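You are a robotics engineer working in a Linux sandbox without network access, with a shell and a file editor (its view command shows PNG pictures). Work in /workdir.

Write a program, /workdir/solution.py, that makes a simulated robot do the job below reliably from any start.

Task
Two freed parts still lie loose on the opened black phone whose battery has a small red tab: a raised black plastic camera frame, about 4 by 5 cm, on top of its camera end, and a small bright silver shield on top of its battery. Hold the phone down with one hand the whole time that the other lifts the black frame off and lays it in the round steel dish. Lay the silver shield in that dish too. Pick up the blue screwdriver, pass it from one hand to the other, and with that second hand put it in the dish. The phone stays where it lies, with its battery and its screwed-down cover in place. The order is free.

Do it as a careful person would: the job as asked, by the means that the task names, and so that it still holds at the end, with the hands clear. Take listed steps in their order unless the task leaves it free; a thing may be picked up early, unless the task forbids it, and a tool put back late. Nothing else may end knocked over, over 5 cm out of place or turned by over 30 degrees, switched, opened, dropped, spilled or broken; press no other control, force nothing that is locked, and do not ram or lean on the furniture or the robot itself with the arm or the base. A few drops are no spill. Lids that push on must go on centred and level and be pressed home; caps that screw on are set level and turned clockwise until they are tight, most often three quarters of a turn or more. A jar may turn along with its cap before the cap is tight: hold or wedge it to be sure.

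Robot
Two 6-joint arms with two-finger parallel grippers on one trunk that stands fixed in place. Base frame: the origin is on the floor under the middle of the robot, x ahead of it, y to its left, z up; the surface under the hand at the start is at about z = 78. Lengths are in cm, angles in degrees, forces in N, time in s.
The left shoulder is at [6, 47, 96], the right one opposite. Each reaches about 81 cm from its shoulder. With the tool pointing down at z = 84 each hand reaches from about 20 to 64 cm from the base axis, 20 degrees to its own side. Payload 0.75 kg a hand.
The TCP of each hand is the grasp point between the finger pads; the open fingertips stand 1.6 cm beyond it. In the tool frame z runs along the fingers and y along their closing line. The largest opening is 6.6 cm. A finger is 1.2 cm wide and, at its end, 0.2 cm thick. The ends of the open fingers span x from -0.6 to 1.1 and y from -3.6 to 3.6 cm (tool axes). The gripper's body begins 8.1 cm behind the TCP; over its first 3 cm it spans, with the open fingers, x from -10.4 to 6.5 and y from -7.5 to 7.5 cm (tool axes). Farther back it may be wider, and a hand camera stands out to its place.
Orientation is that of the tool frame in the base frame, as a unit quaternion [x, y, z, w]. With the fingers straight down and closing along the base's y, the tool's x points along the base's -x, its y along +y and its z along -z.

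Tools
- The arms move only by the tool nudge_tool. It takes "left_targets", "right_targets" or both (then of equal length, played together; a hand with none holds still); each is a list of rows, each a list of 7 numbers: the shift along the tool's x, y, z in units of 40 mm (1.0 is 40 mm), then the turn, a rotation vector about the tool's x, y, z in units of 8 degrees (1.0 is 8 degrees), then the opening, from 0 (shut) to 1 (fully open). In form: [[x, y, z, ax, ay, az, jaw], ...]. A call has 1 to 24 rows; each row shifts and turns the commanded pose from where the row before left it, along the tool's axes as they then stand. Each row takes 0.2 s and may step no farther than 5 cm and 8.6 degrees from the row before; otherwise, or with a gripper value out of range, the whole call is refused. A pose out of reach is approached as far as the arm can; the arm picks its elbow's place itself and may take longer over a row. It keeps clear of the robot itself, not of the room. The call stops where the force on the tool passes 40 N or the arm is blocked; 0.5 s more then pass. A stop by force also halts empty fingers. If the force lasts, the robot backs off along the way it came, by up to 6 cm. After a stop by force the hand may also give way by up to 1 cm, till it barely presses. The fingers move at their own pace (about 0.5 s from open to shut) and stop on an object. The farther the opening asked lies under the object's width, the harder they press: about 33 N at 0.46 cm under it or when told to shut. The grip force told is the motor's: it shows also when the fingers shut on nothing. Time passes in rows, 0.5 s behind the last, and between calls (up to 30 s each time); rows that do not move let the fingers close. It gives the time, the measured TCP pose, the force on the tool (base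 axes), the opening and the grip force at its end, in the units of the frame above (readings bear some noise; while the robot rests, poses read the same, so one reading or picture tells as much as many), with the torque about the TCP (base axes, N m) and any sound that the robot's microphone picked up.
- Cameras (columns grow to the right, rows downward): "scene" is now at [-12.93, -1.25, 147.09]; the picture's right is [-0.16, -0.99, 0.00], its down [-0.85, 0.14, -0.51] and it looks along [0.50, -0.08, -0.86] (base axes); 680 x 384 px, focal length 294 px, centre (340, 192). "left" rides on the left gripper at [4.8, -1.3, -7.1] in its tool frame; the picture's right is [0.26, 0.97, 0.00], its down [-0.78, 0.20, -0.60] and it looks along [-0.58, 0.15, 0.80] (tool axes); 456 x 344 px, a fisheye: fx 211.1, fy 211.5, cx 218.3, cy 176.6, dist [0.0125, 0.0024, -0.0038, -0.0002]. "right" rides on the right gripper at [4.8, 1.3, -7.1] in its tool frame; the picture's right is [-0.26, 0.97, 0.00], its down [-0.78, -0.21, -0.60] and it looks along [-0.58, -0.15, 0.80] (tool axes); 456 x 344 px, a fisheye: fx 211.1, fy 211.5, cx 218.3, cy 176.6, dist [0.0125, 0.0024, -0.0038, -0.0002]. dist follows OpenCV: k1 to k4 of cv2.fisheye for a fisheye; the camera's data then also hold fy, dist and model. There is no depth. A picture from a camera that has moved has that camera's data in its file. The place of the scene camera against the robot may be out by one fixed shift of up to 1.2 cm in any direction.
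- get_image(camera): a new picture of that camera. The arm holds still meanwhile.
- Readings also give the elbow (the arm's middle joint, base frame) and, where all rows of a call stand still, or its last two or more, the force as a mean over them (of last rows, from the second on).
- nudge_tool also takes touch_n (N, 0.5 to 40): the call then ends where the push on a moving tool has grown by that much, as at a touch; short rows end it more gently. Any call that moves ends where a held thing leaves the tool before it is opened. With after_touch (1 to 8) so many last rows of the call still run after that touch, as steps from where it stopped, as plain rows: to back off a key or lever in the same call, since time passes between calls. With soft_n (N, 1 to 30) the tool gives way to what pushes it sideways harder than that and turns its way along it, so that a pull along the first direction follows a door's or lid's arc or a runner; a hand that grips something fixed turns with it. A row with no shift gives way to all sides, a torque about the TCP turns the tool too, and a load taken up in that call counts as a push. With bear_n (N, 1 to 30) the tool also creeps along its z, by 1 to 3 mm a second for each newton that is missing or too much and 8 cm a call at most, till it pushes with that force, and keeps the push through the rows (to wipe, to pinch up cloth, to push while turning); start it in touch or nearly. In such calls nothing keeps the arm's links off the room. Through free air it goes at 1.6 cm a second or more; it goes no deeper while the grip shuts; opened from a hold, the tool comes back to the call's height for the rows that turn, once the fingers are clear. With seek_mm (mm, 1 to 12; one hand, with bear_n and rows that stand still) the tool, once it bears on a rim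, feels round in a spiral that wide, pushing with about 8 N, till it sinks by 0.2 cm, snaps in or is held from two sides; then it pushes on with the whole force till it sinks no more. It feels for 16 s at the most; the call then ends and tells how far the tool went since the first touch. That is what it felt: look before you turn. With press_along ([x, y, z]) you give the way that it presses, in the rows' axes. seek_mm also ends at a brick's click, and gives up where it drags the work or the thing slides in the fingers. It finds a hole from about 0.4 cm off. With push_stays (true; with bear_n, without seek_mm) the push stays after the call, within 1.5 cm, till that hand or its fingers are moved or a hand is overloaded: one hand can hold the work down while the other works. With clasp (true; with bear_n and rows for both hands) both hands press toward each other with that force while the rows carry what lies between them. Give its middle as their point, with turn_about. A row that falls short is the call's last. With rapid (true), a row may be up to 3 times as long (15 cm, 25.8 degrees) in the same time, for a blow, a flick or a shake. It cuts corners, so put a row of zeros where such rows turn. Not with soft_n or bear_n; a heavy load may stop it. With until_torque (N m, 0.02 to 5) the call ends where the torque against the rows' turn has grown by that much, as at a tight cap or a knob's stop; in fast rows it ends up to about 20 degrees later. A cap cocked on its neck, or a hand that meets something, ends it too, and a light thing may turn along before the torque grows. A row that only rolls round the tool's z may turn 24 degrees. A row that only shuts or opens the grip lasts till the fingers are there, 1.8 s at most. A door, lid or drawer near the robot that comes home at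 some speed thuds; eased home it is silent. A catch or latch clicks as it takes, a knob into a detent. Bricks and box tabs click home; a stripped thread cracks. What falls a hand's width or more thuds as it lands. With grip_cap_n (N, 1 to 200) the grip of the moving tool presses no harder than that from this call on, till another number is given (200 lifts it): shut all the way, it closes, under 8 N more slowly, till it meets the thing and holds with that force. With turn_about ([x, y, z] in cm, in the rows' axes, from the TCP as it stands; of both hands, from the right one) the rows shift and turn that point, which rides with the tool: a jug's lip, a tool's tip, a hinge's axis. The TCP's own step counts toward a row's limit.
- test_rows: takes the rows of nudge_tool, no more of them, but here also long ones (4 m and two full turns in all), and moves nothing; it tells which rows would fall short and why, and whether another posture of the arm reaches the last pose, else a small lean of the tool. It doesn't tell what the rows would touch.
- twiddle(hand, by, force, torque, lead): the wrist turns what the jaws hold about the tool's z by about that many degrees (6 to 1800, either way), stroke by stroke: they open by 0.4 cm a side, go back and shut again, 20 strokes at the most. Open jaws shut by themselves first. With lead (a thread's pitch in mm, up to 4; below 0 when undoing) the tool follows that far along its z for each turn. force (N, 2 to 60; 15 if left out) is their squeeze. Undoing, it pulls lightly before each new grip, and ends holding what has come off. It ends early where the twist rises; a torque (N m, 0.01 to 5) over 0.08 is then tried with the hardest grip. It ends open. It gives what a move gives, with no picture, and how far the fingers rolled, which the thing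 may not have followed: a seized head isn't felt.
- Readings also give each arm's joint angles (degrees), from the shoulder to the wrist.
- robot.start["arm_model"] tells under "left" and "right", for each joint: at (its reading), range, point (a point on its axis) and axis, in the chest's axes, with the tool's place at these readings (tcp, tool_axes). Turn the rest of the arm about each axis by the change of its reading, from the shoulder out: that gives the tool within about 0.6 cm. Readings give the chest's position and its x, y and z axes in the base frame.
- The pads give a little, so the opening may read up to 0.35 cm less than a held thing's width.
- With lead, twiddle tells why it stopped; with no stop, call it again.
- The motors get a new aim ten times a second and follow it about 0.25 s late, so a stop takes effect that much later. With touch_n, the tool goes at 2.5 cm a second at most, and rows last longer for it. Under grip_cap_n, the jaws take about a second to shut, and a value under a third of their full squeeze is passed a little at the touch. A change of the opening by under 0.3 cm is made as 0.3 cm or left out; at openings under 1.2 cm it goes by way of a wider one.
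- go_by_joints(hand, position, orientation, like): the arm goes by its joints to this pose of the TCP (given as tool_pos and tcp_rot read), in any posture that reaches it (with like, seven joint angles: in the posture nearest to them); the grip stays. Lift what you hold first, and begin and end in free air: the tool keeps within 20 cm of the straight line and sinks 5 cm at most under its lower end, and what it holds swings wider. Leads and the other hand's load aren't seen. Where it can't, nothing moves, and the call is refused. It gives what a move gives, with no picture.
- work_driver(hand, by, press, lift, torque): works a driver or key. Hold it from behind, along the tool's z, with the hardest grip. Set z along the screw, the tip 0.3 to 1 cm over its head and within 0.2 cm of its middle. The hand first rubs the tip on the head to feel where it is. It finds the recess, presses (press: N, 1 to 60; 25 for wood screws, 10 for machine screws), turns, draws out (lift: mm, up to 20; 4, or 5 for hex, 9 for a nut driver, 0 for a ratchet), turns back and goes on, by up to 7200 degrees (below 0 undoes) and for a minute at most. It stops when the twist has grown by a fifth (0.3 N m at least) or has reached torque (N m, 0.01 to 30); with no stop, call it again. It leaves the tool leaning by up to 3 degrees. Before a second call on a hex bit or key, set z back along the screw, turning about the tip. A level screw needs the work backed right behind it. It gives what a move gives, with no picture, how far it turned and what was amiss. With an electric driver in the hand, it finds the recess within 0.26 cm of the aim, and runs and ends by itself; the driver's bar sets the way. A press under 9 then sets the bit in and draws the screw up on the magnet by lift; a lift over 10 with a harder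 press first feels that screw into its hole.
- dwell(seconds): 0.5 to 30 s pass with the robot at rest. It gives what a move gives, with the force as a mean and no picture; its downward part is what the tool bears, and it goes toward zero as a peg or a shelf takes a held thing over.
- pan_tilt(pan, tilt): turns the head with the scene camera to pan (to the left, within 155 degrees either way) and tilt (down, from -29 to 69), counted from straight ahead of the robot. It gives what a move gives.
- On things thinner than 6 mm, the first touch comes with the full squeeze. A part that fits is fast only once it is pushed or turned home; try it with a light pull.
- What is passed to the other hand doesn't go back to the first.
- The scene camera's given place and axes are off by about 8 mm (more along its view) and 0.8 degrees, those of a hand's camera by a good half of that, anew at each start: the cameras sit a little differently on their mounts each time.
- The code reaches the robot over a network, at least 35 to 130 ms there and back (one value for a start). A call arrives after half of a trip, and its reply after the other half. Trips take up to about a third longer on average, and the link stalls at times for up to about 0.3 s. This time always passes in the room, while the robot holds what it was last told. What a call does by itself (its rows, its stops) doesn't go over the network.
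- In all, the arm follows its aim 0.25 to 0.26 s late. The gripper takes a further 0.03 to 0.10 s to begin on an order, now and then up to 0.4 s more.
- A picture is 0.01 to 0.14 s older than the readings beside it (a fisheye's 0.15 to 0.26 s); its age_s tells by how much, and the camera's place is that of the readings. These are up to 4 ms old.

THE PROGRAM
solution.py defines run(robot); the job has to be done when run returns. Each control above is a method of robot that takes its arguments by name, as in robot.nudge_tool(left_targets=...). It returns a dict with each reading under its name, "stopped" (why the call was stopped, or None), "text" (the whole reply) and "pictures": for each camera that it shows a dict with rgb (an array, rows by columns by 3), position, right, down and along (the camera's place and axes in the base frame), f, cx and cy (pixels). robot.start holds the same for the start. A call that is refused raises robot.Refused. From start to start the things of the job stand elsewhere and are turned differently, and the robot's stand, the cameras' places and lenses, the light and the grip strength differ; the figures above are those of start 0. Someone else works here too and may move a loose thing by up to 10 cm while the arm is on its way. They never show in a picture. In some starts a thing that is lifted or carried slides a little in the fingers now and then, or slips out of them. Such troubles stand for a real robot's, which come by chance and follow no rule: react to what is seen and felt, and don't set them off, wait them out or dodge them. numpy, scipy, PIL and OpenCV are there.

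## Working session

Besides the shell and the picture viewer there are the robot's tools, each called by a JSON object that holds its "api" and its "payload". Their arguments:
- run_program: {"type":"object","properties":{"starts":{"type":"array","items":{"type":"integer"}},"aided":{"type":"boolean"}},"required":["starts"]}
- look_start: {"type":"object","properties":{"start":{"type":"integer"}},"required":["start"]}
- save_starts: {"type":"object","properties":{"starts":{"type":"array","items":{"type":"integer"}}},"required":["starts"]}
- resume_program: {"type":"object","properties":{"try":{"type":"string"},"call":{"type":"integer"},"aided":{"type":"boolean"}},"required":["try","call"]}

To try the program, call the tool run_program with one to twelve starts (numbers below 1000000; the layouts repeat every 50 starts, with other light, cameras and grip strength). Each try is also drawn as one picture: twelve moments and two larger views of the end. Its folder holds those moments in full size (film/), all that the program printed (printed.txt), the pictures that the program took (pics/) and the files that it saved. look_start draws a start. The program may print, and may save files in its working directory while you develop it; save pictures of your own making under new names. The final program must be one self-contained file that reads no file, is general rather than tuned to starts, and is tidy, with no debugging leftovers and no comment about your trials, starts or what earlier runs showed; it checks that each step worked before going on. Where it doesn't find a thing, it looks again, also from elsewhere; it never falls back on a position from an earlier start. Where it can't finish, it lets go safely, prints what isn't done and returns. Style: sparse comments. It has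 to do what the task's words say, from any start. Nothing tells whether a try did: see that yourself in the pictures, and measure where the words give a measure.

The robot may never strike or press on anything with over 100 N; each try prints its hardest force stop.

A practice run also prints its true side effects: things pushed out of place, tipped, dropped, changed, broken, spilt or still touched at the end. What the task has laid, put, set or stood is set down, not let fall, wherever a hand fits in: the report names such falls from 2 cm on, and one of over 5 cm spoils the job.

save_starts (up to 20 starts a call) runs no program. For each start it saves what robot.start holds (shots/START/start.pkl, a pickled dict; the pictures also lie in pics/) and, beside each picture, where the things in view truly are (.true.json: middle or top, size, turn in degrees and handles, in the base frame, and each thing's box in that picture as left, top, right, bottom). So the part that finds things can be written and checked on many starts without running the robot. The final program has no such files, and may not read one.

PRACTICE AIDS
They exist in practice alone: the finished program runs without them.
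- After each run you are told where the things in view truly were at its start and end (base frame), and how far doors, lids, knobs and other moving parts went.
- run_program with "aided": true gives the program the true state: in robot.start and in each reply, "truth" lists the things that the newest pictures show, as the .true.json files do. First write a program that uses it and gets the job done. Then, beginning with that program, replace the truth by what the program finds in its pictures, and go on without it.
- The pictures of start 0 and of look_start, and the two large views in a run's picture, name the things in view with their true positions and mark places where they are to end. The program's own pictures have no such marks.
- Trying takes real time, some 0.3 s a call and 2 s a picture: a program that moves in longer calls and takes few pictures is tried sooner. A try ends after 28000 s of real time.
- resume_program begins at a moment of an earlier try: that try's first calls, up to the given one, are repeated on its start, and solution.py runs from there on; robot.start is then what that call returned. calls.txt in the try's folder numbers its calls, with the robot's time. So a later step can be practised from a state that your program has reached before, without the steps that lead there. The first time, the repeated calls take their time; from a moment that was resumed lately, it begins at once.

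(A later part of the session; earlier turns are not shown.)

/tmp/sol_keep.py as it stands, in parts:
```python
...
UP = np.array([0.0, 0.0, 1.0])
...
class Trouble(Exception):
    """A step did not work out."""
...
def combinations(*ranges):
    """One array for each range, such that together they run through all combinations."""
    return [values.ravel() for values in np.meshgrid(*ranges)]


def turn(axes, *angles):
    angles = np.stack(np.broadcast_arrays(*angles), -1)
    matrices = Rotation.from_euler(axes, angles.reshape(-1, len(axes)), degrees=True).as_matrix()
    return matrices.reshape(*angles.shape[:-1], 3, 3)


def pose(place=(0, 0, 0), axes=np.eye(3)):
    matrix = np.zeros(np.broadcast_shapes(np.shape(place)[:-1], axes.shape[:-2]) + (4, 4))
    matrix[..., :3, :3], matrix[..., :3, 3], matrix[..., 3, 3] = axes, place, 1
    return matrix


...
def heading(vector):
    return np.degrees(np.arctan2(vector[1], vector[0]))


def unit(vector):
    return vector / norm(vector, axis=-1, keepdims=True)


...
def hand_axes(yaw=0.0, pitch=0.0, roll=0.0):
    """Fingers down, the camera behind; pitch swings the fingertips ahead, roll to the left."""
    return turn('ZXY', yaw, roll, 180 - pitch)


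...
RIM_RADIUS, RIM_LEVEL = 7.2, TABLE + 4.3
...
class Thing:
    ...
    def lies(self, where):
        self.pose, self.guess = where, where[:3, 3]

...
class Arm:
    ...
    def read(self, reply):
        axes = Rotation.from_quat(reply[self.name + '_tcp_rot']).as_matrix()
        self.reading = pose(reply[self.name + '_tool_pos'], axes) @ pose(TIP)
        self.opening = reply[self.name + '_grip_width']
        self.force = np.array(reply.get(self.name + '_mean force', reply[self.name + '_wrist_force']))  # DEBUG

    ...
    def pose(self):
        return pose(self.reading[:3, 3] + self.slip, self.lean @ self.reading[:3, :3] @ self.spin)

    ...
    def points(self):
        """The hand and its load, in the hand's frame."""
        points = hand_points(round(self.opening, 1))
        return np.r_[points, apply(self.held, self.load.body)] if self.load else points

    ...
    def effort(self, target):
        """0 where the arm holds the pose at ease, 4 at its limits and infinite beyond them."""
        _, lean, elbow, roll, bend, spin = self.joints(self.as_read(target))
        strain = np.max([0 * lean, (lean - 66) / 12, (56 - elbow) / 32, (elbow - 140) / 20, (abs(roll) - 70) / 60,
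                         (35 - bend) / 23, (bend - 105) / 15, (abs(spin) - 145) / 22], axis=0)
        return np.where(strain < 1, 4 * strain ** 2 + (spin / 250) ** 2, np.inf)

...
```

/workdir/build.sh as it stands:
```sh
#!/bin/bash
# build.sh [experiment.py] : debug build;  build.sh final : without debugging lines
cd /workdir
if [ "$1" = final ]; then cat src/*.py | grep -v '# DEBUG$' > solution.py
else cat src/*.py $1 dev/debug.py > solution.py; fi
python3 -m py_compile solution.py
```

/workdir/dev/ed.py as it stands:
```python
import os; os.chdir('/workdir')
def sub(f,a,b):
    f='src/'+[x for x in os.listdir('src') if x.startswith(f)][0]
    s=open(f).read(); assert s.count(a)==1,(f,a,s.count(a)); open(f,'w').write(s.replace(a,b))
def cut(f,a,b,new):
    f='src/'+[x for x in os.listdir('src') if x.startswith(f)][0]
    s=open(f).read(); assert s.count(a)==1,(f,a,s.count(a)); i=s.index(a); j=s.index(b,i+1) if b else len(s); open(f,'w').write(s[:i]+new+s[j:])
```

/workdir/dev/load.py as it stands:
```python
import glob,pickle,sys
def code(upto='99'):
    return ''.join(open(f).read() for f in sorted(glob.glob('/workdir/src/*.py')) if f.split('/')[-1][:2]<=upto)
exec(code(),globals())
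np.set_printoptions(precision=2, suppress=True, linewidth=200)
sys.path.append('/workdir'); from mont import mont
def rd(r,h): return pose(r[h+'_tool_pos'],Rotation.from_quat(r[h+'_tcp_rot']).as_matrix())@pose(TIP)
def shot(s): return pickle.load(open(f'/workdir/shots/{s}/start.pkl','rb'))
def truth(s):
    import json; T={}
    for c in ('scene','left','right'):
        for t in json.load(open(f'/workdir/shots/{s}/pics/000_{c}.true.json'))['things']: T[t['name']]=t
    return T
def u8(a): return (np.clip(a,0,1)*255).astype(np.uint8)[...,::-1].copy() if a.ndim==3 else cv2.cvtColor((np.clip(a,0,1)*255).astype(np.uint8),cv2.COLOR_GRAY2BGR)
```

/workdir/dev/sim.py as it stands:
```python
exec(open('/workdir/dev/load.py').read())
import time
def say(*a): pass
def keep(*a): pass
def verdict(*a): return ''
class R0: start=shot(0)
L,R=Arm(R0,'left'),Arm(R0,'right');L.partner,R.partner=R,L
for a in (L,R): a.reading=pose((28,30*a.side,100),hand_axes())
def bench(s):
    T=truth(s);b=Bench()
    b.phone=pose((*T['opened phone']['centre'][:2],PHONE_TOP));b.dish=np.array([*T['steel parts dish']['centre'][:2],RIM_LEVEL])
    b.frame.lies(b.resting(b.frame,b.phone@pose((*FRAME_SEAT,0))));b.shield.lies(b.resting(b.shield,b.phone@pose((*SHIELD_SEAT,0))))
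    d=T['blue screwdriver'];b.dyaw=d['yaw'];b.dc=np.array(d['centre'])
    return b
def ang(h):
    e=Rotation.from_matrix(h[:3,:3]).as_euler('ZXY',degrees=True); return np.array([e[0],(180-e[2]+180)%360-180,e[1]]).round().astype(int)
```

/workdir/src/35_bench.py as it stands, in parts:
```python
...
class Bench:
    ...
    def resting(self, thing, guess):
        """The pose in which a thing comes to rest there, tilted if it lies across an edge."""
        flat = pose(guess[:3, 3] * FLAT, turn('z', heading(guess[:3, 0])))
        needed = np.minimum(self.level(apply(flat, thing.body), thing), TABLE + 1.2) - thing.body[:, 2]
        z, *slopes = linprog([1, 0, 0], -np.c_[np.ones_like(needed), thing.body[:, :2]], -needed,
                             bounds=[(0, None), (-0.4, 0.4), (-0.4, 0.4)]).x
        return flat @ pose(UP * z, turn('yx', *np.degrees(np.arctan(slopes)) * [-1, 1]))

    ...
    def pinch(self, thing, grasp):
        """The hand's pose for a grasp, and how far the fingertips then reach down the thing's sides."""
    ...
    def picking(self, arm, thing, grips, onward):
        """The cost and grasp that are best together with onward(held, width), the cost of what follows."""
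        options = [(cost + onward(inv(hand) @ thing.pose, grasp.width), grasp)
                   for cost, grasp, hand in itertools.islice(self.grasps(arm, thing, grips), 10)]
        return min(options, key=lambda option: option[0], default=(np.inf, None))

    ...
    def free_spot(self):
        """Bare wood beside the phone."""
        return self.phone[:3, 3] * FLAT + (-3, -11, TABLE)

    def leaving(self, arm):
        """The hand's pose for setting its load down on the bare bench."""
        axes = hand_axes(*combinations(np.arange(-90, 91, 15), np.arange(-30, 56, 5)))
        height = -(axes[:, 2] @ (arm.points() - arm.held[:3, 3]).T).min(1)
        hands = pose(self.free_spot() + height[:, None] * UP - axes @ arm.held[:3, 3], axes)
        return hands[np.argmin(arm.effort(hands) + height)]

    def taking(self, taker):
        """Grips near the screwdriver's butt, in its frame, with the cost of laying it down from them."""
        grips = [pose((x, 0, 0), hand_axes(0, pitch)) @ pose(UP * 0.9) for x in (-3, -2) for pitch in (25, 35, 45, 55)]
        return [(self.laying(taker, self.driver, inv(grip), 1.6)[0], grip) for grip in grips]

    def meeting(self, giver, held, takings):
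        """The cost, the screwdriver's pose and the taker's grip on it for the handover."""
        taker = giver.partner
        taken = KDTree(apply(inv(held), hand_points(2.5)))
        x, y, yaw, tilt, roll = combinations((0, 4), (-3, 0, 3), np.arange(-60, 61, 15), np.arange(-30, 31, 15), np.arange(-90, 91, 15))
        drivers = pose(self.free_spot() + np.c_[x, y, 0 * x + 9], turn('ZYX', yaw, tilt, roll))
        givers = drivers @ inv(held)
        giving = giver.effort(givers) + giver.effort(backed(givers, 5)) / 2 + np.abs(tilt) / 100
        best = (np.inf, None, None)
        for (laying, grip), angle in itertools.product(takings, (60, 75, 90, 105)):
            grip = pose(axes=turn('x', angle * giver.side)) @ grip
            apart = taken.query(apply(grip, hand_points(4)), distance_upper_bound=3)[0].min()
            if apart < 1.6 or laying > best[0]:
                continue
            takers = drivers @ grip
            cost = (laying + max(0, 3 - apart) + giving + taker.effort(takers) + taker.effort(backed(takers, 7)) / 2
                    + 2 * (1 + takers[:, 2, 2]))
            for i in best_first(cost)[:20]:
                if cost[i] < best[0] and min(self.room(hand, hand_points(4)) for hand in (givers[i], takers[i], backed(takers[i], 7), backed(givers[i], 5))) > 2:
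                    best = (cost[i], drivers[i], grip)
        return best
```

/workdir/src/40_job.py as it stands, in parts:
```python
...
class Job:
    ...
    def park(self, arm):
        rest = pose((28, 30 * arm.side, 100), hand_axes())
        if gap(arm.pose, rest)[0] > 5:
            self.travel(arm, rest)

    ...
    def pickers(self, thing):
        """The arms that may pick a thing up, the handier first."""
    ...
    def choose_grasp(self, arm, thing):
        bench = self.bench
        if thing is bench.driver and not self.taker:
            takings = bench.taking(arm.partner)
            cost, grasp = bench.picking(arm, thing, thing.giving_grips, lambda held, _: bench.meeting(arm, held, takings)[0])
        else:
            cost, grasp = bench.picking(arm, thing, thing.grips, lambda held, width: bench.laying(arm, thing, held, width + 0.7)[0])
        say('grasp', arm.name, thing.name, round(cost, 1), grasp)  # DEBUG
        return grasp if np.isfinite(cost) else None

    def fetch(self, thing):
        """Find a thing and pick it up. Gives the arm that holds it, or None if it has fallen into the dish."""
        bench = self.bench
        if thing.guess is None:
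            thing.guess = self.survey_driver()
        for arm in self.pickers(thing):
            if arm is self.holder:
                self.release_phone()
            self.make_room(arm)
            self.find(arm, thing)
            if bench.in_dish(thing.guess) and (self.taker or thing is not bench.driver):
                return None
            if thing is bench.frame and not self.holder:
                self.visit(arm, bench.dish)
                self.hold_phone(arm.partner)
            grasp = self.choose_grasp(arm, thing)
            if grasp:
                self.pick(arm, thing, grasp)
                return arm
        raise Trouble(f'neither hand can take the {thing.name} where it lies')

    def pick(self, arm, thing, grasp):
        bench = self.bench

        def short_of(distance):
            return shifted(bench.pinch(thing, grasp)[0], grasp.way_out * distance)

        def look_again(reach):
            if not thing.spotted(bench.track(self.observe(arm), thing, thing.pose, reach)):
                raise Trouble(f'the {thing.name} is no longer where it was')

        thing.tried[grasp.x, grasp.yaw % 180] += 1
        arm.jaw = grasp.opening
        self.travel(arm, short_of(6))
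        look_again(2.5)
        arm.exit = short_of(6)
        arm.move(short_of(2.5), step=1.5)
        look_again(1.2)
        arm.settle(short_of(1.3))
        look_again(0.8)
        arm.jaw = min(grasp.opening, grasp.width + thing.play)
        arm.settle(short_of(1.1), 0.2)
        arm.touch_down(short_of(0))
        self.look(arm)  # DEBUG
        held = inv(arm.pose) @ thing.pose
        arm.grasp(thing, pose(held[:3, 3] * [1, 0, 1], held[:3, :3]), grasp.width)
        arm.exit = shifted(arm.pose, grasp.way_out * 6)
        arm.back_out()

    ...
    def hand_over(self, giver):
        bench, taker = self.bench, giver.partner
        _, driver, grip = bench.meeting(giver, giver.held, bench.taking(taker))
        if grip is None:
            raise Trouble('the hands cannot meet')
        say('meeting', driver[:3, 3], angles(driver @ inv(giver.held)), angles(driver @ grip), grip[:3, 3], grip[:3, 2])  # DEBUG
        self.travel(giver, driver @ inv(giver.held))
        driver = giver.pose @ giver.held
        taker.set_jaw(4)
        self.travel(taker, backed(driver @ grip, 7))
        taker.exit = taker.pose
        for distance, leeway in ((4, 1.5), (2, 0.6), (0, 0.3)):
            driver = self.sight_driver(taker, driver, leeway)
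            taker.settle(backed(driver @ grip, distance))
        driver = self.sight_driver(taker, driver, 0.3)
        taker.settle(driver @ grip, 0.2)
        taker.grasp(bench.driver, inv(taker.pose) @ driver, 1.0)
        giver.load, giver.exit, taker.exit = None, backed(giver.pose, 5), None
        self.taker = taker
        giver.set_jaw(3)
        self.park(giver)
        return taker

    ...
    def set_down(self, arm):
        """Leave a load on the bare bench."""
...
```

```bash
cd /workdir && export OMP_NUM_THREADS=1 && python3 - <<'E'
exec(open('/workdir/dev/ed.py').read())
sub('35',"def meeting(self, giver, held, takings):","def meeting(self, giver, held, takings, least_apart):")
sub('35',"if apart < 1.6 or laying","if apart < least_apart or laying")
sub('40',"bench.meeting(arm, held, takings)[0]","bench.meeting(arm, held, takings, 2)[0]")
sub('40',"bench.meeting(giver, giver.held, bench.taking(taker))","bench.meeting(giver, giver.held, bench.taking(taker), 1.3)")
E
./build.sh; ls shots | wc -l; cat > dev/h15.py <<'E'
exec(open('/workdir/dev/sim.py').read())
import os
J=Job.__new__(Job);J.arms=(L,R);J.holder=J.taker=None
for s in map(int,sys.argv[1:]):
    b=J.bench=bench(s);D=b.driver
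    b.frame.lies(b.resting(b.frame,pose(b.dish+(-1,-1,0),turn('z',40))));b.shield.pose=None
    ax=turn('z',b.dyaw-90);D.lies(b.resting(D,pose(b.dc-1.45*ax[:,0],ax)))
    out=f'{s} drv {D.guess[:2].round()} {b.dyaw-90:.0f} dish {b.dish[:2].round()} '
    for arm in J.pickers(D):
        t=b.taking(arm.partner)
        c,g=b.picking(arm,D,D.giving_grips,lambda held,_:b.meeting(arm,held,t,2)[0])
        out+=f'| {arm.name} {c:.1f} {g and (g.yaw,g.pitch)} '
    print(out,flush=True)
E
(python3 dev/h15.py $(seq 0 19) > /tmp/a.txt &  python3 dev/h15.py $(seq 20 39) > /tmp/b.txt; wait); cat /tmp/a.txt /tmp/b.txt
```

```text
40
0 drv [36. -4.] 76 dish [54.  1.] | right 2.7 (0, 0) | left 4.3 (0, -15) 
1 drv [53. -9.] -98 dish [62.  6.] | right 4.4 (0, -25) | left inf None 
2 drv [ 30. -22.] 56 dish [57. -5.] | right 6.9 (0, 0) | left inf None 
3 drv [31. -6.] -174 dish [60.  6.] | right 3.9 (0, 0) | left 13.6 (0, -15) 
4 drv [ 34. -10.] -101 dish [56. -2.] | right 5.3 (0, -10) | left inf (0, 45) 
5 drv [44. -7.] -79 dish [57.  5.] | right 2.9 (0, 0) | left inf (0, 45) 
6 drv [44. -8.] -142 dish [60.  5.] | right 4.6 (180, 20) | left inf None 
7 drv [37. -0.] -129 dish [54. -0.] | left 4.6 (0, 10) | right 4.1 (180, 0) 
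8 drv [ 45. -12.] -145 dish [57.  9.] | right 2.9 (180, -5) | left inf None 
9 drv [ 36. -10.] -184 dish [56.  2.] | right 3.2 (0, 0) | left 9.2 (180, 40) 
10 drv [ 27. -21.] -32 dish [59. -6.] | right 9.3 (0, -5) | left inf None 
11 drv [ 39. -10.] -175 dish [58. -7.] | right 9.0 (0, -5) | left inf None 
12 drv [ 43. -18.] 78 dish [59. -6.] | right 8.4 (0, 0) | left inf None 
13 drv [37. -5.] -161 dish [56.  0.] | right 3.9 (0, 0) | left inf None 
14 drv [38. -7.] -11 dish [56. -6.] | right 6.6 (0, -5) | left inf (0, 45) 
15 drv [ 27. -14.] -202 dish [57. -4.] | right 6.3 (0, 0) | left inf None 
16 drv [ 28. -13.] -169 dish [60.  2.] | right 5.3 (0, 0) | left inf None 
17 drv [25. -4.] 16 dish [57.  4.] | right 2.9 (0, 0) | left 8.3 (0, 0) 
18 drv [ 26. -14.] -38 dish [58.  5.] | right 3.0 (0, 0) | left inf None 
19 drv [ 34. -23.] -261 dish [55. -7.] | right 6.7 (0, -5) | left inf None 
20 drv [33.  1.] -180 dish [59. 10.] | right 2.6 (0, 0) | left 16.8 (0, -5) 
21 drv [35. -2.] -22 dish [55. -7.] | left 3.7 (0, 15) | right 6.8 (0, 0) 
22 drv [ 24. -11.] 20 dish [58.  1.] | right 4.4 (0, 0) | left inf None 
23 drv [42. -1.] -209 dish [55.  6.] | right 4.3 (0, -20) | left 8.7 (0, -15) 
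24 drv [26. -5.] -30 dish [57.  3.] | right 3.5 (0, 0) | left 8.0 (0, 10) 
25 drv [ 40. -15.] 75 dish [56.  1.] | right 3.7 (0, 0) | left inf None 
26 drv [ 26. -18.] -60 dish [54. -0.] | right 3.5 (0, 0) | left inf None 
27 drv [ 32. -19.] 46 dish [56. -3.] | right 5.4 (0, 0) | left inf None 
28 drv [ 29. -17.] -100 dish [58. -0.] | right 5.5 (0, -5) | left inf (0, 45) 
29 drv [24.  4.] -83 dish [61.  9.] | right 3.1 (180, 0) | left 18.8 (0, -5) 
30 drv [42. -7.] -137 dish [65.  8.] | right 6.2 (180, 15) | left inf None 
31 drv [ 43. -18.] -88 dish [58. -6.] | right 7.8 (0, -5) | left inf None 
32 drv [38. -3.] 26 dish [59.  3.] | right 4.3 (0, 5) | left inf None 
33 drv [39. -3.] -24 dish [60.  3.] | right 4.9 (0, 5) | left 12.5 (180, -15) 
34 drv [ 27. -13.] -267 dish [59. -5.] | right 7.6 (0, 0) | left 4.6 (180, 25) 
35 drv [ 40. -13.] -85 dish [60. -3.] | right 7.6 (0, 0) | left inf (0, 45) 
36 drv [40. -7.] -38 dish [61.  2.] | right 5.3 (0, 0) | left inf (0, 35) 
37 drv [ 30. -11.] 78 dish [65.  9.] | right 4.4 (0, 0) | left inf (180, 25) 
38 drv [28. -3.] -190 dish [58.  1.] | right 4.2 (0, 0) | left 7.0 (0, -15) 
39 drv [28. -4.] -204 dish [56. -4.] | left 3.0 (0, 0) | right 6.0 (0, 0) 
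```

```bash
cd /workdir && export OMP_NUM_THREADS=1 && cat > dev/moved.py <<'E'
import pickle,glob,sys,numpy as np
for f in sorted(sum((glob.glob(f'/workdir/runs/{p}*/kept.pkl') for p in sys.argv[1:]),[])):
    K=pickle.load(open(f,'rb')); out=[]
    for n in ('steel parts dish','opened phone','blue screwdriver'):
        last=None
        for i,k in enumerate(K):
            t=k.get('truth',{}).get(n)
            if not t: continue
            c=np.array(t['centre'])
            if last is not None and np.hypot(*(c-last)[:2])>1.5 and (n!='blue screwdriver' or max(c[2],last[2])<78.7): out.append(f'{n[:6]} pic{i}/{len(K)} {last[:2]}->{c[:2]}')
            last=c
    if out: print(f.split('/')[-2],out)
E
python3 dev/moved.py 02 01
```

```text
023_start12 ['steel  pic2/61 [58.6 -5.8]->[52.4 -4.1]']
027_start1 ['blue s pic3/4 [ 52.6 -10.6]->[ 49.6 -18.7]']
028_start9 ['blue s pic31/45 [ 34.7 -10.1]->[40.7 -7.6]']
029_start4 ['steel  pic2/51 [56.4 -1.9]->[54.  -8.5]', 'blue s pic28/51 [ 33.7 -11.7]->[36.7 -7.4]']
029_start7 ['steel  pic2/49 [54.5 -0.5]->[60.6  2.4]']
```

```bash
cd /workdir && export OMP_NUM_THREADS=1 && python3 - <<'E'
exec(open('/workdir/dev/ed.py').read())
cut('35',"    def leaving(self, arm):","    def taking(self",'''    def leaving(self, arm):
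        """The hand's pose for setting its load down on the bare bench, pointing toward the other arm."""
        axes = hand_axes(*combinations(np.arange(-150, 151, 15), np.arange(-30, 56, 5)))
        height = -(axes[:, 2] @ (arm.points() - arm.held[:3, 3]).T).min(1)
        hands = pose(self.free_spot() + height[:, None] * UP - axes @ arm.held[:3, 3], axes)
        pointing = axes @ arm.held[:3, 0] @ unit(arm.partner.shoulder - self.free_spot())
        return hands[np.argmin(arm.effort(hands) + height - pointing)]

''')
sub('40','''                self.pick(arm, thing, grasp)
                return arm
        raise Trouble(f'neither''','''                self.pick(arm, thing, grasp)
                return arm
            if thing is bench.driver and not self.taker:
                self.bring_within_reach(arm, thing)
        raise Trouble(f'neither''')
sub('40','''    def pick(self, arm, thing, grasp):''','''    def bring_within_reach(self, arm, thing):
        """Move a thing to where the other hand can take it, unless it already can."""
        self.park(arm)
        _, grasp = self.bench.picking(arm, thing, thing.grips, lambda held, width: 0)
        if grasp and not self.choose_grasp(arm.partner, thing):
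            self.pick(arm, thing, grasp)
            self.set_down(arm)

    def pick(self, arm, thing, grasp):''')
sub('40','''        if grip is None:
            raise Trouble('the hands cannot meet')''','''        if grip is None:
            self.set_down(giver)
            raise Trouble('the hands cannot meet')''')
E
./build.sh; cat > dev/h16.py <<'E'
exec(open('/workdir/dev/sim.py').read())
J=Job.__new__(Job);J.arms=(L,R);J.holder=J.taker=None
b=bench(10)
for d in (72,74,76,77,78,79,80):
    b.dish=np.array([6+d*.707,47-d*.707,RIM_LEVEL]);b.frame.pose=b.shield.pose=None
    print(d,np.round([c for c,g in b.taking(L)],1))
for s in map(int,sys.argv[1:]):
    b=J.bench=bench(s);D=b.driver
    b.dish=b.dish+(3,-7,0)
    b.frame.lies(b.resting(b.frame,pose(b.dish+(-1,-1,0),turn('z',40))));b.shield.pose=None
    ax=turn('z',b.dyaw-90);D.lies(b.resting(D,pose(b.dc-1.45*ax[:,0],ax)))
    out=f'{s} phone {b.phone[:2,3]} drv {D.guess[:2].round()} {b.dyaw-90:.0f} dish {b.dish[:2].round()} '
    def both():
        o=''
        for arm in J.pickers(D):
            t=b.taking(arm.partner)
            c,g=b.picking(arm,D,D.giving_grips,lambda held,_:b.meeting(arm,held,t,2)[0])
            o+=f'| {arm.name} {c:.1f} {g and (g.yaw,g.pitch)} '
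        return o
    out+=both()
    _,g=b.picking(R,D,D.grips,lambda *a:0)
    R.held=inv(b.pinch(D,g)[0])@D.pose;R.load=D;R.opening=1.0
    h=b.leaving(R);D.lies(b.resting(D,h@R.held));R.load=None;R.opening=6.6
    print(out,' => ',ang(h),round(heading(D.pose[:3,0])),both(),flush=True)
E
python3 dev/h16.py 2 10 11 12 14 15 19 27 31 35
```

```text
72 [7.8 6.8 5.6 4.8 5.9 4.6 4.6 4.2]
74 [12.1 10.4  8.6  6.1 10.9  9.3  7.5  5.9]
76 [ inf 15.3 12.8  9.8 16.3 14.3 12.2 10.3]
77 [ inf  inf 14.8 11.7  inf 17.1 14.8 12.8]
78 [ inf  inf  inf 14.1  inf  inf  inf 14.7]
79 [ inf  inf  inf 17.1  inf  inf  inf  inf]
80 [inf inf inf inf inf inf inf inf]
2 phone [36.  0.] drv [ 30. -22.] 56 dish [ 60. -12.] | right inf (0, 0) | left inf None   =>  [105   0   0] 105 | left 3.0 (180, 25) | right inf (0, 0) 
10 phone [36.  0.] drv [ 27. -21.] -32 dish [ 62. -13.] | left inf None | right inf (0, 0)   =>  [105   0   0] 105 | left 3.2 (180, 25) | right inf (0, 0) 
11 phone [36.  0.] drv [ 39. -10.] -175 dish [ 60. -14.] | left inf None | right inf (180, 0)   =>  [-60   0   0] 120 | left 3.0 (180, 25) | right inf (0, 0) 
12 phone [36.  0.] drv [ 43. -18.] 78 dish [ 62. -13.] | right inf (0, 0) | left inf None   =>  [105   0   0] 105 | left 3.2 (180, 25) | right inf (0, 0) 
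14 phone [36.  5.] drv [38. -7.] -11 dish [ 59. -13.] | left inf (0, 45) | right inf (0, 0)   =>  [105   0   0] 105 | left 3.0 (180, 20) | right inf (0, 0) 
15 phone [36.  5.] drv [ 27. -14.] -202 dish [ 60. -11.] | left inf None | right 18.4 (0, -5)   =>  [-45   0   0] 135 | left 3.1 (180, 20) | right 18.3 (0, -5) 
19 phone [36.  0.] drv [ 34. -23.] -261 dish [ 58. -14.] | right inf (0, 0) | left inf None   =>  [105   0   0] 105 | left 3.0 (180, 25) | right inf (0, 0) 
27 phone [36.  5.] drv [ 32. -19.] 46 dish [ 59. -10.] | right 15.8 (0, -5) | left inf None   =>  [105   0   0] 105 | left 3.1 (180, 20) | right 15.8 (0, -5) 
31 phone [36.  0.] drv [ 43. -18.] -88 dish [ 61. -13.] | right inf (180, 0) | left inf None   =>  [-60   0   0] 120 | left 3.0 (180, 25) | right inf (0, 0) 
35 phone [41.  0.] drv [ 40. -13.] -85 dish [ 63. -10.] | left inf (0, 45) | right inf (180, 0)   =>  [-45   0   0] 135 | left 4.9 (0, -30) | right inf (0, 0) 
```

{"api": "run_program", "payload": {"starts": [10,17,18,20,21,22,23,24,25,26,27,28], "aided": true}}

```text
start 10: the program ran to its end; ended at 243 s after 153 calls; force stops 0; side effects: none; picture: runs/031_start10/film.png
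truly, at the start (base frame, cm): opened phone middle [36.0, 0.0, 78.4], turned -90.0 degrees; camera frame middle [40.9, -0.5, 78.9], turned -90.0 degrees; steel parts dish middle [58.8, -6.3, 80.1], turned -162.0 degrees; shield can middle [34.5, 0.0, 78.8], turned -90.0 degrees; blue screwdriver middle [27.9, -21.7, 78.5], turned 58.0 degrees; phone battery middle [35.1, 0.0, 78.5], turned -90.0 degrees; board cover middle [41.1, 0.0, 78.6], turned -90.0 degrees; small plastic cup middle [70.5, -21.0, 80.0], turned -90.0 degrees; usb plug middle [71.1, 10.0, 79.1], turned -90.0 degrees
truly, at the end (base frame, cm): opened phone middle [36.0, -0.1, 78.4], turned -88.0 degrees; camera frame middle [56.0, -8.2, 78.6], turned -50.0 degrees; steel parts dish middle [58.4, -6.4, 80.1], turned -160.0 degrees; shield can middle [60.7, -9.3, 78.5], turned -18.0 degrees; blue screwdriver middle [58.7, -5.9, 78.9], turned 46.0 degrees; phone battery middle [35.1, -0.2, 78.5], turned -88.0 degrees; board cover middle [41.1, 0.0, 78.6], turned -88.0 degrees
truly, parts that move: charger switch turns from -9 (shut) to 9 (open) degrees: -9 at the start, -9 to -9 on the way, -9 at the end; phone power button slides from 0 (shut) to 1 (open) mm: -0 at the start, -0 to -0 on the way, -0 at the end; heater knob turns from 0 (shut) to 120 (open) degrees: 0 at the start, 0 to 0 on the way, 0 at the end
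All three things lie in the dish.

start 17: the program ran to its end; ended at 327 s after 215 calls; force stops 0; side effects: none; picture: runs/031_start17/film.png
truly, at the start (base frame, cm): opened phone middle [36.0, 5.0, 78.4], turned -90.0 degrees; camera frame middle [40.9, 4.5, 78.9], turned -90.0 degrees; steel parts dish middle [57.4, 4.3, 80.1], turned -70.0 degrees; shield can middle [34.5, 5.0, 78.8], turned -90.0 degrees; blue screwdriver middle [26.6, -3.9, 78.5], turned 106.0 degrees; phone battery middle [35.1, 5.0, 78.5], turned -90.0 degrees; board cover middle [41.1, 5.0, 78.6], turned -90.0 degrees
truly, at the end (base frame, cm): opened phone middle [36.1, 4.6, 78.4], turned -92.0 degrees; camera frame middle [55.0, 5.5, 78.6], turned -121.0 degrees; steel parts dish middle [57.3, 4.3, 80.1], turned -71.0 degrees; shield can middle [52.5, 5.3, 78.9], turned 174.0 degrees; blue screwdriver middle [58.6, 5.2, 79.3], turned 28.0 degrees; phone screw middle [41.4, 7.5, 78.6], turned -92.0 degrees; phone battery middle [35.2, 4.6, 78.5], turned -92.0 degrees; board cover middle [41.2, 4.4, 78.6], turned -92.0 degrees
truly, parts that move: charger switch turns from -9 (shut) to 9 (open) degrees: -9 at the start, -9 to -9 on the way, -9 at the end; phone power button slides from 0 (shut) to 1 (open) mm: -0 at the start, -0 to -0 on the way, -0 at the end; heater knob turns from 0 (shut) to 120 (open) degrees: 0 at the start, 0 to 0 on the way, 0 at the end
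Trouble: the silver shield slipped out of the left hand.
Trouble: the blue screwdriver slipped out of the right hand.
Trouble: the blue screwdriver slipped out of the right hand.
All three things lie in the dish.

start 18: the program ran to its end; ended at 246 s after 146 calls; force stops 0; side effects: none; picture: runs/031_start18/film.png
truly, at the start (base frame, cm): opened phone middle [36.0, 5.0, 78.4], turned -90.0 degrees; camera frame middle [40.9, 4.5, 78.9], turned -90.0 degrees; steel parts dish middle [57.8, 4.8, 80.1], turned -80.0 degrees; shield can middle [34.5, 5.0, 78.8], turned -90.0 degrees; blue screwdriver middle [27.5, -15.0, 78.5], turned 52.0 degrees; phone battery middle [35.1, 5.0, 78.5], turned -90.0 degrees; board cover middle [41.1, 5.0, 78.6], turned -90.0 degrees; small plastic cup middle [70.5, -16.0, 80.0], turned -90.0 degrees
truly, at the end (base frame, cm): opened phone middle [36.2, 4.5, 78.4], turned -91.0 degrees; camera frame middle [55.5, 6.4, 78.6], turned -131.0 degrees; steel parts dish middle [57.6, 4.8, 80.1], turned -80.0 degrees; shield can middle [59.6, 7.0, 78.5], turned -135.0 degrees; blue screwdriver middle [57.6, 2.4, 78.9], turned -95.0 degrees; phone battery middle [35.3, 4.5, 78.5], turned -91.0 degrees; board cover middle [41.3, 4.4, 78.6], turned -91.0 degrees
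truly, parts that move: charger switch turns from -9 (shut) to 9 (open) degrees: -9 at the start, -9 to -9 on the way, -9 at the end; phone power button slides from 0 (shut) to 1 (open) mm: -0 at the start, -0 to -0 on the way, -0 at the end; heater knob turns from 0 (shut) to 120 (open) degrees: 0 at the start, 0 to 0 on the way, 0 at the end
Trouble: the silver shield slipped out of the left hand.
All three things lie in the dish.

start 20: the program ran to its end; ended at 282 s after 171 calls; force stops 0; side effects: none; picture: runs/031_start20/film.png
truly, at the start (base frame, cm): opened phone middle [36.0, 15.0, 78.4], turned -90.0 degrees; camera frame middle [40.9, 14.5, 78.9], turned -90.0 degrees; steel parts dish middle [59.1, 9.7, 80.1], turned -71.0 degrees; shield can middle [34.5, 15.0, 78.8], turned -90.0 degrees; blue screwdriver middle [31.6, 0.5, 78.5], turned -90.0 degrees; phone battery middle [35.1, 15.0, 78.5], turned -90.0 degrees; board cover middle [41.1, 15.0, 78.6], turned -90.0 degrees; usb plug middle [71.1, 25.0, 79.1], turned -90.0 degrees
truly, at the end (base frame, cm): opened phone middle [36.1, 14.8, 78.4], turned -90.0 degrees; camera frame middle [56.6, 11.6, 78.6], turned -124.0 degrees; steel parts dish middle [58.9, 10.0, 80.1], turned -69.0 degrees; shield can middle [57.4, 6.8, 78.5], turned -89.0 degrees; blue screwdriver middle [60.1, 10.9, 79.4], turned -153.0 degrees; phone battery middle [35.2, 14.8, 78.5], turned -90.0 degrees; board cover middle [41.2, 14.8, 78.6], turned -90.0 degrees
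truly, parts that move: charger switch turns from -9 (shut) to 9 (open) degrees: -9 at the start, -9 to -9 on the way, -9 at the end; heater knob turns from 0 (shut) to 120 (open) degrees: 0 at the start, 0 to 0 on the way, 0 at the end; phone power button slides from 0 (shut) to 1 (open) mm: -0 at the start, -0 to -0 on the way, -0 at the end
Trouble: the blue screwdriver is no longer where it was.
All three things lie in the dish.

start 21: the program ran to its end; ended at 243 s after 154 calls; force stops 0; side effects: none; picture: runs/031_start21/film.png
truly, at the start (base frame, cm): opened phone middle [36.0, 5.0, 78.4], turned -90.0 degrees; camera frame middle [40.9, 4.5, 78.9], turned -90.0 degrees; steel parts dish middle [55.3, -6.8, 80.1], turned -36.0 degrees; shield can middle [34.5, 5.0, 78.8], turned -90.0 degrees; blue screwdriver middle [36.7, -2.9, 78.5], turned 68.0 degrees; phone battery middle [35.1, 5.0, 78.5], turned -90.0 degrees; board cover middle [41.1, 5.0, 78.6], turned -90.0 degrees; usb plug middle [71.1, 15.0, 79.1], turned -90.0 degrees; charger switch middle [74.8, 15.0, 82.0], turned to -9.0 degrees (shut -9.0, open 9.0)
truly, at the end (base frame, cm): opened phone middle [36.3, 4.8, 78.4], turned -90.0 degrees; camera frame middle [55.9, -6.1, 78.6], turned -140.0 degrees; steel parts dish middle [55.1, -6.9, 80.1], turned -36.0 degrees; blue screwdriver middle [56.3, -8.3, 79.3], turned -44.0 degrees; phone battery middle [35.4, 4.8, 78.5], turned -90.0 degrees; board cover middle [41.4, 4.9, 78.6], turned -90.0 degrees; phone power button middle [37.5, 1.1, 78.4], slid to -0.0 (shut 0.0, open 0.1)
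truly, parts that move: charger switch turns from -9 (shut) to 9 (open) degrees: -9 at the start, -9 to -9 on the way, -9 at the end; phone power button slides from 0 (shut) to 1 (open) mm: -0 at the start, -0 to -0 on the way, -0 at the end; heater knob turns from 0 (shut) to 120 (open) degrees: 0 at the start, 0 to 0 on the way, 0 at the end
All three things lie in the dish.

start 22: the program ran to its end; ended at 266 s after 165 calls; force stops 0; side effects: none; picture: runs/031_start22/film.png
truly, at the start (base frame, cm): opened phone middle [36.0, 10.0, 78.4], turned -90.0 degrees; camera frame middle [40.9, 9.5, 78.9], turned -90.0 degrees; steel parts dish middle [58.1, 0.9, 80.1], turned 95.0 degrees; shield can middle [34.5, 10.0, 78.8], turned -90.0 degrees; blue screwdriver middle [25.8, -10.6, 78.5], turned 110.0 degrees; phone battery middle [35.1, 10.0, 78.5], turned -90.0 degrees; board cover middle [41.1, 10.0, 78.6], turned -90.0 degrees; usb plug middle [71.1, 20.0, 79.1], turned -90.0 degrees; small plastic cup middle [70.5, -11.0, 80.0], turned -90.0 degrees; charger switch middle [74.8, 20.0, 82.0], turned to -9.0 degrees (shut -9.0, open 9.0)
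truly, at the end (base frame, cm): opened phone middle [36.0, 9.8, 78.4], turned -90.0 degrees; camera frame middle [56.3, 2.5, 78.6], turned -131.0 degrees; steel parts dish middle [58.1, 0.9, 80.1], turned 95.0 degrees; shield can middle [57.2, 1.6, 78.9], turned 111.0 degrees; blue screwdriver middle [57.5, 0.5, 79.5], turned 126.0 degrees; phone battery middle [35.1, 9.8, 78.5], turned -90.0 degrees; board cover middle [41.1, 9.7, 78.6], turned -90.0 degrees
truly, parts that move: charger switch turns from -9 (shut) to 9 (open) degrees: -9 at the start, -9 to -9 on the way, -9 at the end; heater knob turns from 0 (shut) to 120 (open) degrees: 0 at the start, 0 to 0 on the way, 0 at the end; phone power button slides from 0 (shut) to 1 (open) mm: -0 at the start, -0 to -0 on the way, -0 at the end
Trouble: the silver shield slipped out of the left hand.
All three things lie in the dish.

start 23: the program ran to its end; ended at 248 s after 158 calls; force stops 0; side effects: none; picture: runs/031_start23/film.png
truly, at the start (base frame, cm): opened phone middle [36.0, 10.0, 78.4], turned -90.0 degrees; camera frame middle [40.9, 9.5, 78.9], turned -90.0 degrees; steel parts dish middle [55.3, 6.3, 80.1], turned -94.0 degrees; shield can middle [34.5, 10.0, 78.8], turned -90.0 degrees; blue screwdriver middle [40.4, 0.0, 78.5], turned -119.0 degrees; phone battery middle [35.1, 10.0, 78.5], turned -90.0 degrees; board cover middle [41.1, 10.0, 78.6], turned -90.0 degrees; usb plug middle [71.1, 20.0, 79.1], turned -90.0 degrees
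truly, at the end (base frame, cm): opened phone middle [36.2, 9.6, 78.4], turned -91.0 degrees; camera frame middle [52.9, 8.1, 78.6], turned -131.0 degrees; steel parts dish middle [55.2, 6.4, 80.1], turned -94.0 degrees; shield can middle [55.4, 3.9, 78.5], turned -84.0 degrees; blue screwdriver middle [57.0, 6.8, 78.9], turned 15.0 degrees; phone screw middle [41.4, 12.6, 78.6], turned -91.0 degrees; phone battery middle [35.3, 9.6, 78.5], turned -91.0 degrees; board cover middle [41.3, 9.5, 78.6], turned -91.0 degrees; phone screw middle [39.7, 6.4, 78.6], turned -91.0 degrees
truly, parts that move: charger switch turns from -9 (shut) to 9 (open) degrees: -9 at the start, -9 to -9 on the way, -9 at the end; heater knob turns from 0 (shut) to 120 (open) degrees: 0 at the start, 0 to 0 on the way, 0 at the end; phone power button slides from 0 (shut) to 1 (open) mm: -0 at the start, -0 to -0 on the way, -0 at the end
All three things lie in the dish.

start 24: the program ran to its end; ended at 264 s after 156 calls; force stops 0; side effects: none; picture: runs/031_start24/film.png
truly, at the start (base frame, cm): opened phone middle [36.0, 5.0, 78.4], turned -90.0 degrees; camera frame middle [40.9, 4.5, 78.9], turned -90.0 degrees; steel parts dish middle [57.3, 2.7, 80.1], turned 166.0 degrees; shield can middle [34.5, 5.0, 78.8], turned -90.0 degrees; blue screwdriver middle [27.4, -5.7, 78.5], turned 60.0 degrees; phone battery middle [35.1, 5.0, 78.5], turned -90.0 degrees; board cover middle [41.1, 5.0, 78.6], turned -90.0 degrees
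truly, at the end (base frame, cm): opened phone middle [36.0, 4.6, 78.4], turned -90.0 degrees; camera frame middle [55.6, 3.9, 78.6], turned -122.0 degrees; steel parts dish middle [57.1, 2.9, 80.1], turned 167.0 degrees; shield can middle [60.0, 2.1, 78.5], turned 166.0 degrees; blue screwdriver middle [58.7, 3.7, 79.4], turned -152.0 degrees; phone battery middle [35.1, 4.6, 78.5], turned -90.0 degrees; board cover middle [41.1, 4.6, 78.6], turned -90.0 degrees; phone screw middle [42.6, 1.5, 78.6], turned -90.0 degrees
truly, parts that move: charger switch turns from -9 (shut) to 9 (open) degrees: -9 at the start, -9 to -9 on the way, -9 at the end; phone power button slides from 0 (shut) to 1 (open) mm: -0 at the start, -0 to -0 on the way, -0 at the end; heater knob turns from 0 (shut) to 120 (open) degrees: 0 at the start, 0 to 0 on the way, 0 at the end
All three things lie in the dish.

start 25: the program ran to its end; ended at 276 s after 177 calls; force stops 0; side effects: none; picture: runs/031_start25/film.png
truly, at the start (base frame, cm): opened phone middle [36.0, 5.0, 78.4], turned -90.0 degrees; camera frame middle [40.9, 4.5, 78.9], turned -90.0 degrees; steel parts dish middle [56.3, 0.6, 80.1], turned -19.0 degrees; shield can middle [34.5, 5.0, 78.8], turned -90.0 degrees; blue screwdriver middle [40.4, -14.0, 78.5], turned 165.0 degrees; phone battery middle [35.1, 5.0, 78.5], turned -90.0 degrees; board cover middle [41.1, 5.0, 78.6], turned -90.0 degrees; usb plug middle [71.1, 15.0, 79.1], turned -90.0 degrees
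truly, at the end (base frame, cm): opened phone middle [36.4, 4.4, 78.4], turned -92.0 degrees; camera frame middle [54.3, 1.8, 78.6], turned -123.0 degrees; steel parts dish middle [56.3, 0.6, 80.1], turned -19.0 degrees; shield can middle [58.5, 2.8, 78.5], turned 56.0 degrees; blue screwdriver middle [57.9, 1.7, 79.3], turned 52.0 degrees; phone battery middle [35.5, 4.4, 78.5], turned -92.0 degrees; board cover middle [41.5, 4.2, 78.6], turned -92.0 degrees; phone screw middle [39.9, 1.2, 78.6], turned -92.0 degrees; phone screw middle [42.9, 1.1, 78.6], turned -92.0 degrees
truly, parts that move: charger switch turns from -9 (shut) to 9 (open) degrees: -9 at the start, -9 to -9 on the way, -9 at the end; heater knob turns from 0 (shut) to 120 (open) degrees: 0 at the start, 0 to 0 on the way, 0 at the end; phone power button slides from 0 (shut) to 1 (open) mm: -0 at the start, -0 to -0 on the way, -0 at the end
Trouble: the silver shield slipped out of the left hand.
All three things lie in the dish.

start 26: the program ran to its end; ended at 254 s after 161 calls; force stops 0; side effects: none; picture: runs/031_start26/film.png
truly, at the start (base frame, cm): opened phone middle [36.0, 5.0, 78.4], turned -90.0 degrees; camera frame middle [40.9, 4.5, 78.9], turned -90.0 degrees; steel parts dish middle [54.4, -0.2, 80.1], turned -97.0 degrees; shield can middle [34.5, 5.0, 78.8], turned -90.0 degrees; blue screwdriver middle [26.3, -19.7, 78.5], turned 30.0 degrees; phone battery middle [35.1, 5.0, 78.5], turned -90.0 degrees; board cover middle [41.1, 5.0, 78.6], turned -90.0 degrees
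truly, at the end (base frame, cm): opened phone middle [36.1, 4.6, 78.4], turned -90.0 degrees; camera frame middle [45.3, -4.6, 78.6], turned -143.0 degrees; steel parts dish middle [46.7, -6.6, 80.1], turned -94.0 degrees; shield can middle [45.5, -9.7, 78.5], turned -93.0 degrees; blue screwdriver middle [45.5, -8.8, 79.0], turned -122.0 degrees; phone screw middle [41.3, 7.7, 78.6], turned -90.0 degrees; phone battery middle [35.2, 4.6, 78.5], turned -90.0 degrees; board cover middle [41.2, 4.6, 78.6], turned -90.0 degrees; phone power button middle [37.3, 0.9, 78.4], slid to -0.0 (shut 0.0, open 0.1); phone screw middle [39.7, 1.5, 78.6], turned -90.0 degrees
truly, parts that move: charger switch turns from -9 (shut) to 9 (open) degrees: -9 at the start, -9 to -9 on the way, -9 at the end; heater knob turns from 0 (shut) to 120 (open) degrees: 0 at the start, 0 to 0 on the way, 0 at the end; phone power button slides from 0 (shut) to 1 (open) mm: -0 at the start, -0 to -0 on the way, -0 at the end
All three things lie in the dish.

start 27: the program ran to its end; ended at 608 s after 359 calls; force stops 0; side effects: none; picture: runs/031_start27/film.png
truly, at the start (base frame, cm): opened phone middle [36.0, 5.0, 78.4], turned -90.0 degrees; camera frame middle [40.9, 4.5, 78.9], turned -90.0 degrees; steel parts dish middle [55.9, -3.4, 80.1], turned -116.0 degrees; shield can middle [34.5, 5.0, 78.8], turned -90.0 degrees; blue screwdriver middle [33.1, -17.5, 78.5], turned 136.0 degrees; phone battery middle [35.1, 5.0, 78.5], turned -90.0 degrees; board cover middle [41.1, 5.0, 78.6], turned -90.0 degrees
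truly, at the end (base frame, cm): opened phone middle [36.1, 4.8, 78.4], turned -89.0 degrees; camera frame middle [62.0, -4.5, 78.6], turned -142.0 degrees; steel parts dish middle [63.0, -3.7, 80.1], turned -118.0 degrees; shield can middle [60.8, -2.7, 78.9], turned 45.0 degrees; blue screwdriver middle [63.1, -2.6, 79.3], turned 54.0 degrees; phone battery middle [35.2, 4.8, 78.5], turned -89.0 degrees; board cover middle [41.2, 4.9, 78.6], turned -89.0 degrees
truly, parts that move: phone power button slides from 0 (shut) to 1 (open) mm: -0 at the start, -0 to -0 on the way, -0 at the end; charger switch turns from -9 (shut) to 9 (open) degrees: -9 at the start, -9 to -9 on the way, -9 at the end; heater knob turns from 0 (shut) to 120 (open) degrees: 0 at the start, 0 to 0 on the way, 0 at the end
Trouble: the silver shield slipped out of the right hand.
Trouble: the silver shield slipped out of the right hand.
Trouble: the silver shield is no longer where it was.
Trouble: the silver shield slipped out of the left hand.
Trouble: the silver shield slipped out of the left hand.
Trouble: the silver shield slipped out of the left hand.
Trouble: the silver shield slipped out of the left hand.
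All three things lie in the dish.

start 28: the program ran to its end; ended at 307 s after 178 calls; force stops 0; side effects: none; picture: runs/031_start28/film.png
truly, at the start (base frame, cm): opened phone middle [36.0, 0.0, 78.4], turned -90.0 degrees; camera frame middle [40.9, -0.5, 78.9], turned -90.0 degrees; steel parts dish middle [58.0, -0.4, 80.1], turned 95.0 degrees; shield can middle [34.5, 0.0, 78.8], turned -90.0 degrees; blue screwdriver middle [28.5, -18.3, 78.5], turned -10.0 degrees; phone battery middle [35.1, 0.0, 78.5], turned -90.0 degrees; board cover middle [41.1, 0.0, 78.6], turned -90.0 degrees
truly, at the end (base frame, cm): opened phone middle [36.2, -0.3, 78.4], turned -91.0 degrees; camera frame middle [56.0, 1.3, 78.6], turned -134.0 degrees; steel parts dish middle [57.8, -0.3, 80.1], turned 96.0 degrees; shield can middle [55.6, -3.0, 78.5], turned 65.0 degrees; blue screwdriver middle [56.7, -0.6, 79.3], turned -46.0 degrees; phone screw middle [42.7, -3.5, 78.6], turned -91.0 degrees; phone battery middle [35.3, -0.3, 78.5], turned -91.0 degrees; board cover middle [41.3, -0.4, 78.6], turned -91.0 degrees
truly, parts that move: charger switch turns from -9 (shut) to 9 (open) degrees: -9 at the start, -9 to -9 on the way, -9 at the end; phone power button slides from 0 (shut) to 1 (open) mm: -0 at the start, -0 to -0 on the way, -0 at the end
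Trouble: the silver shield slipped out of the left hand.
Trouble: the silver shield slipped out of the right hand.
All three things lie in the dish.
```

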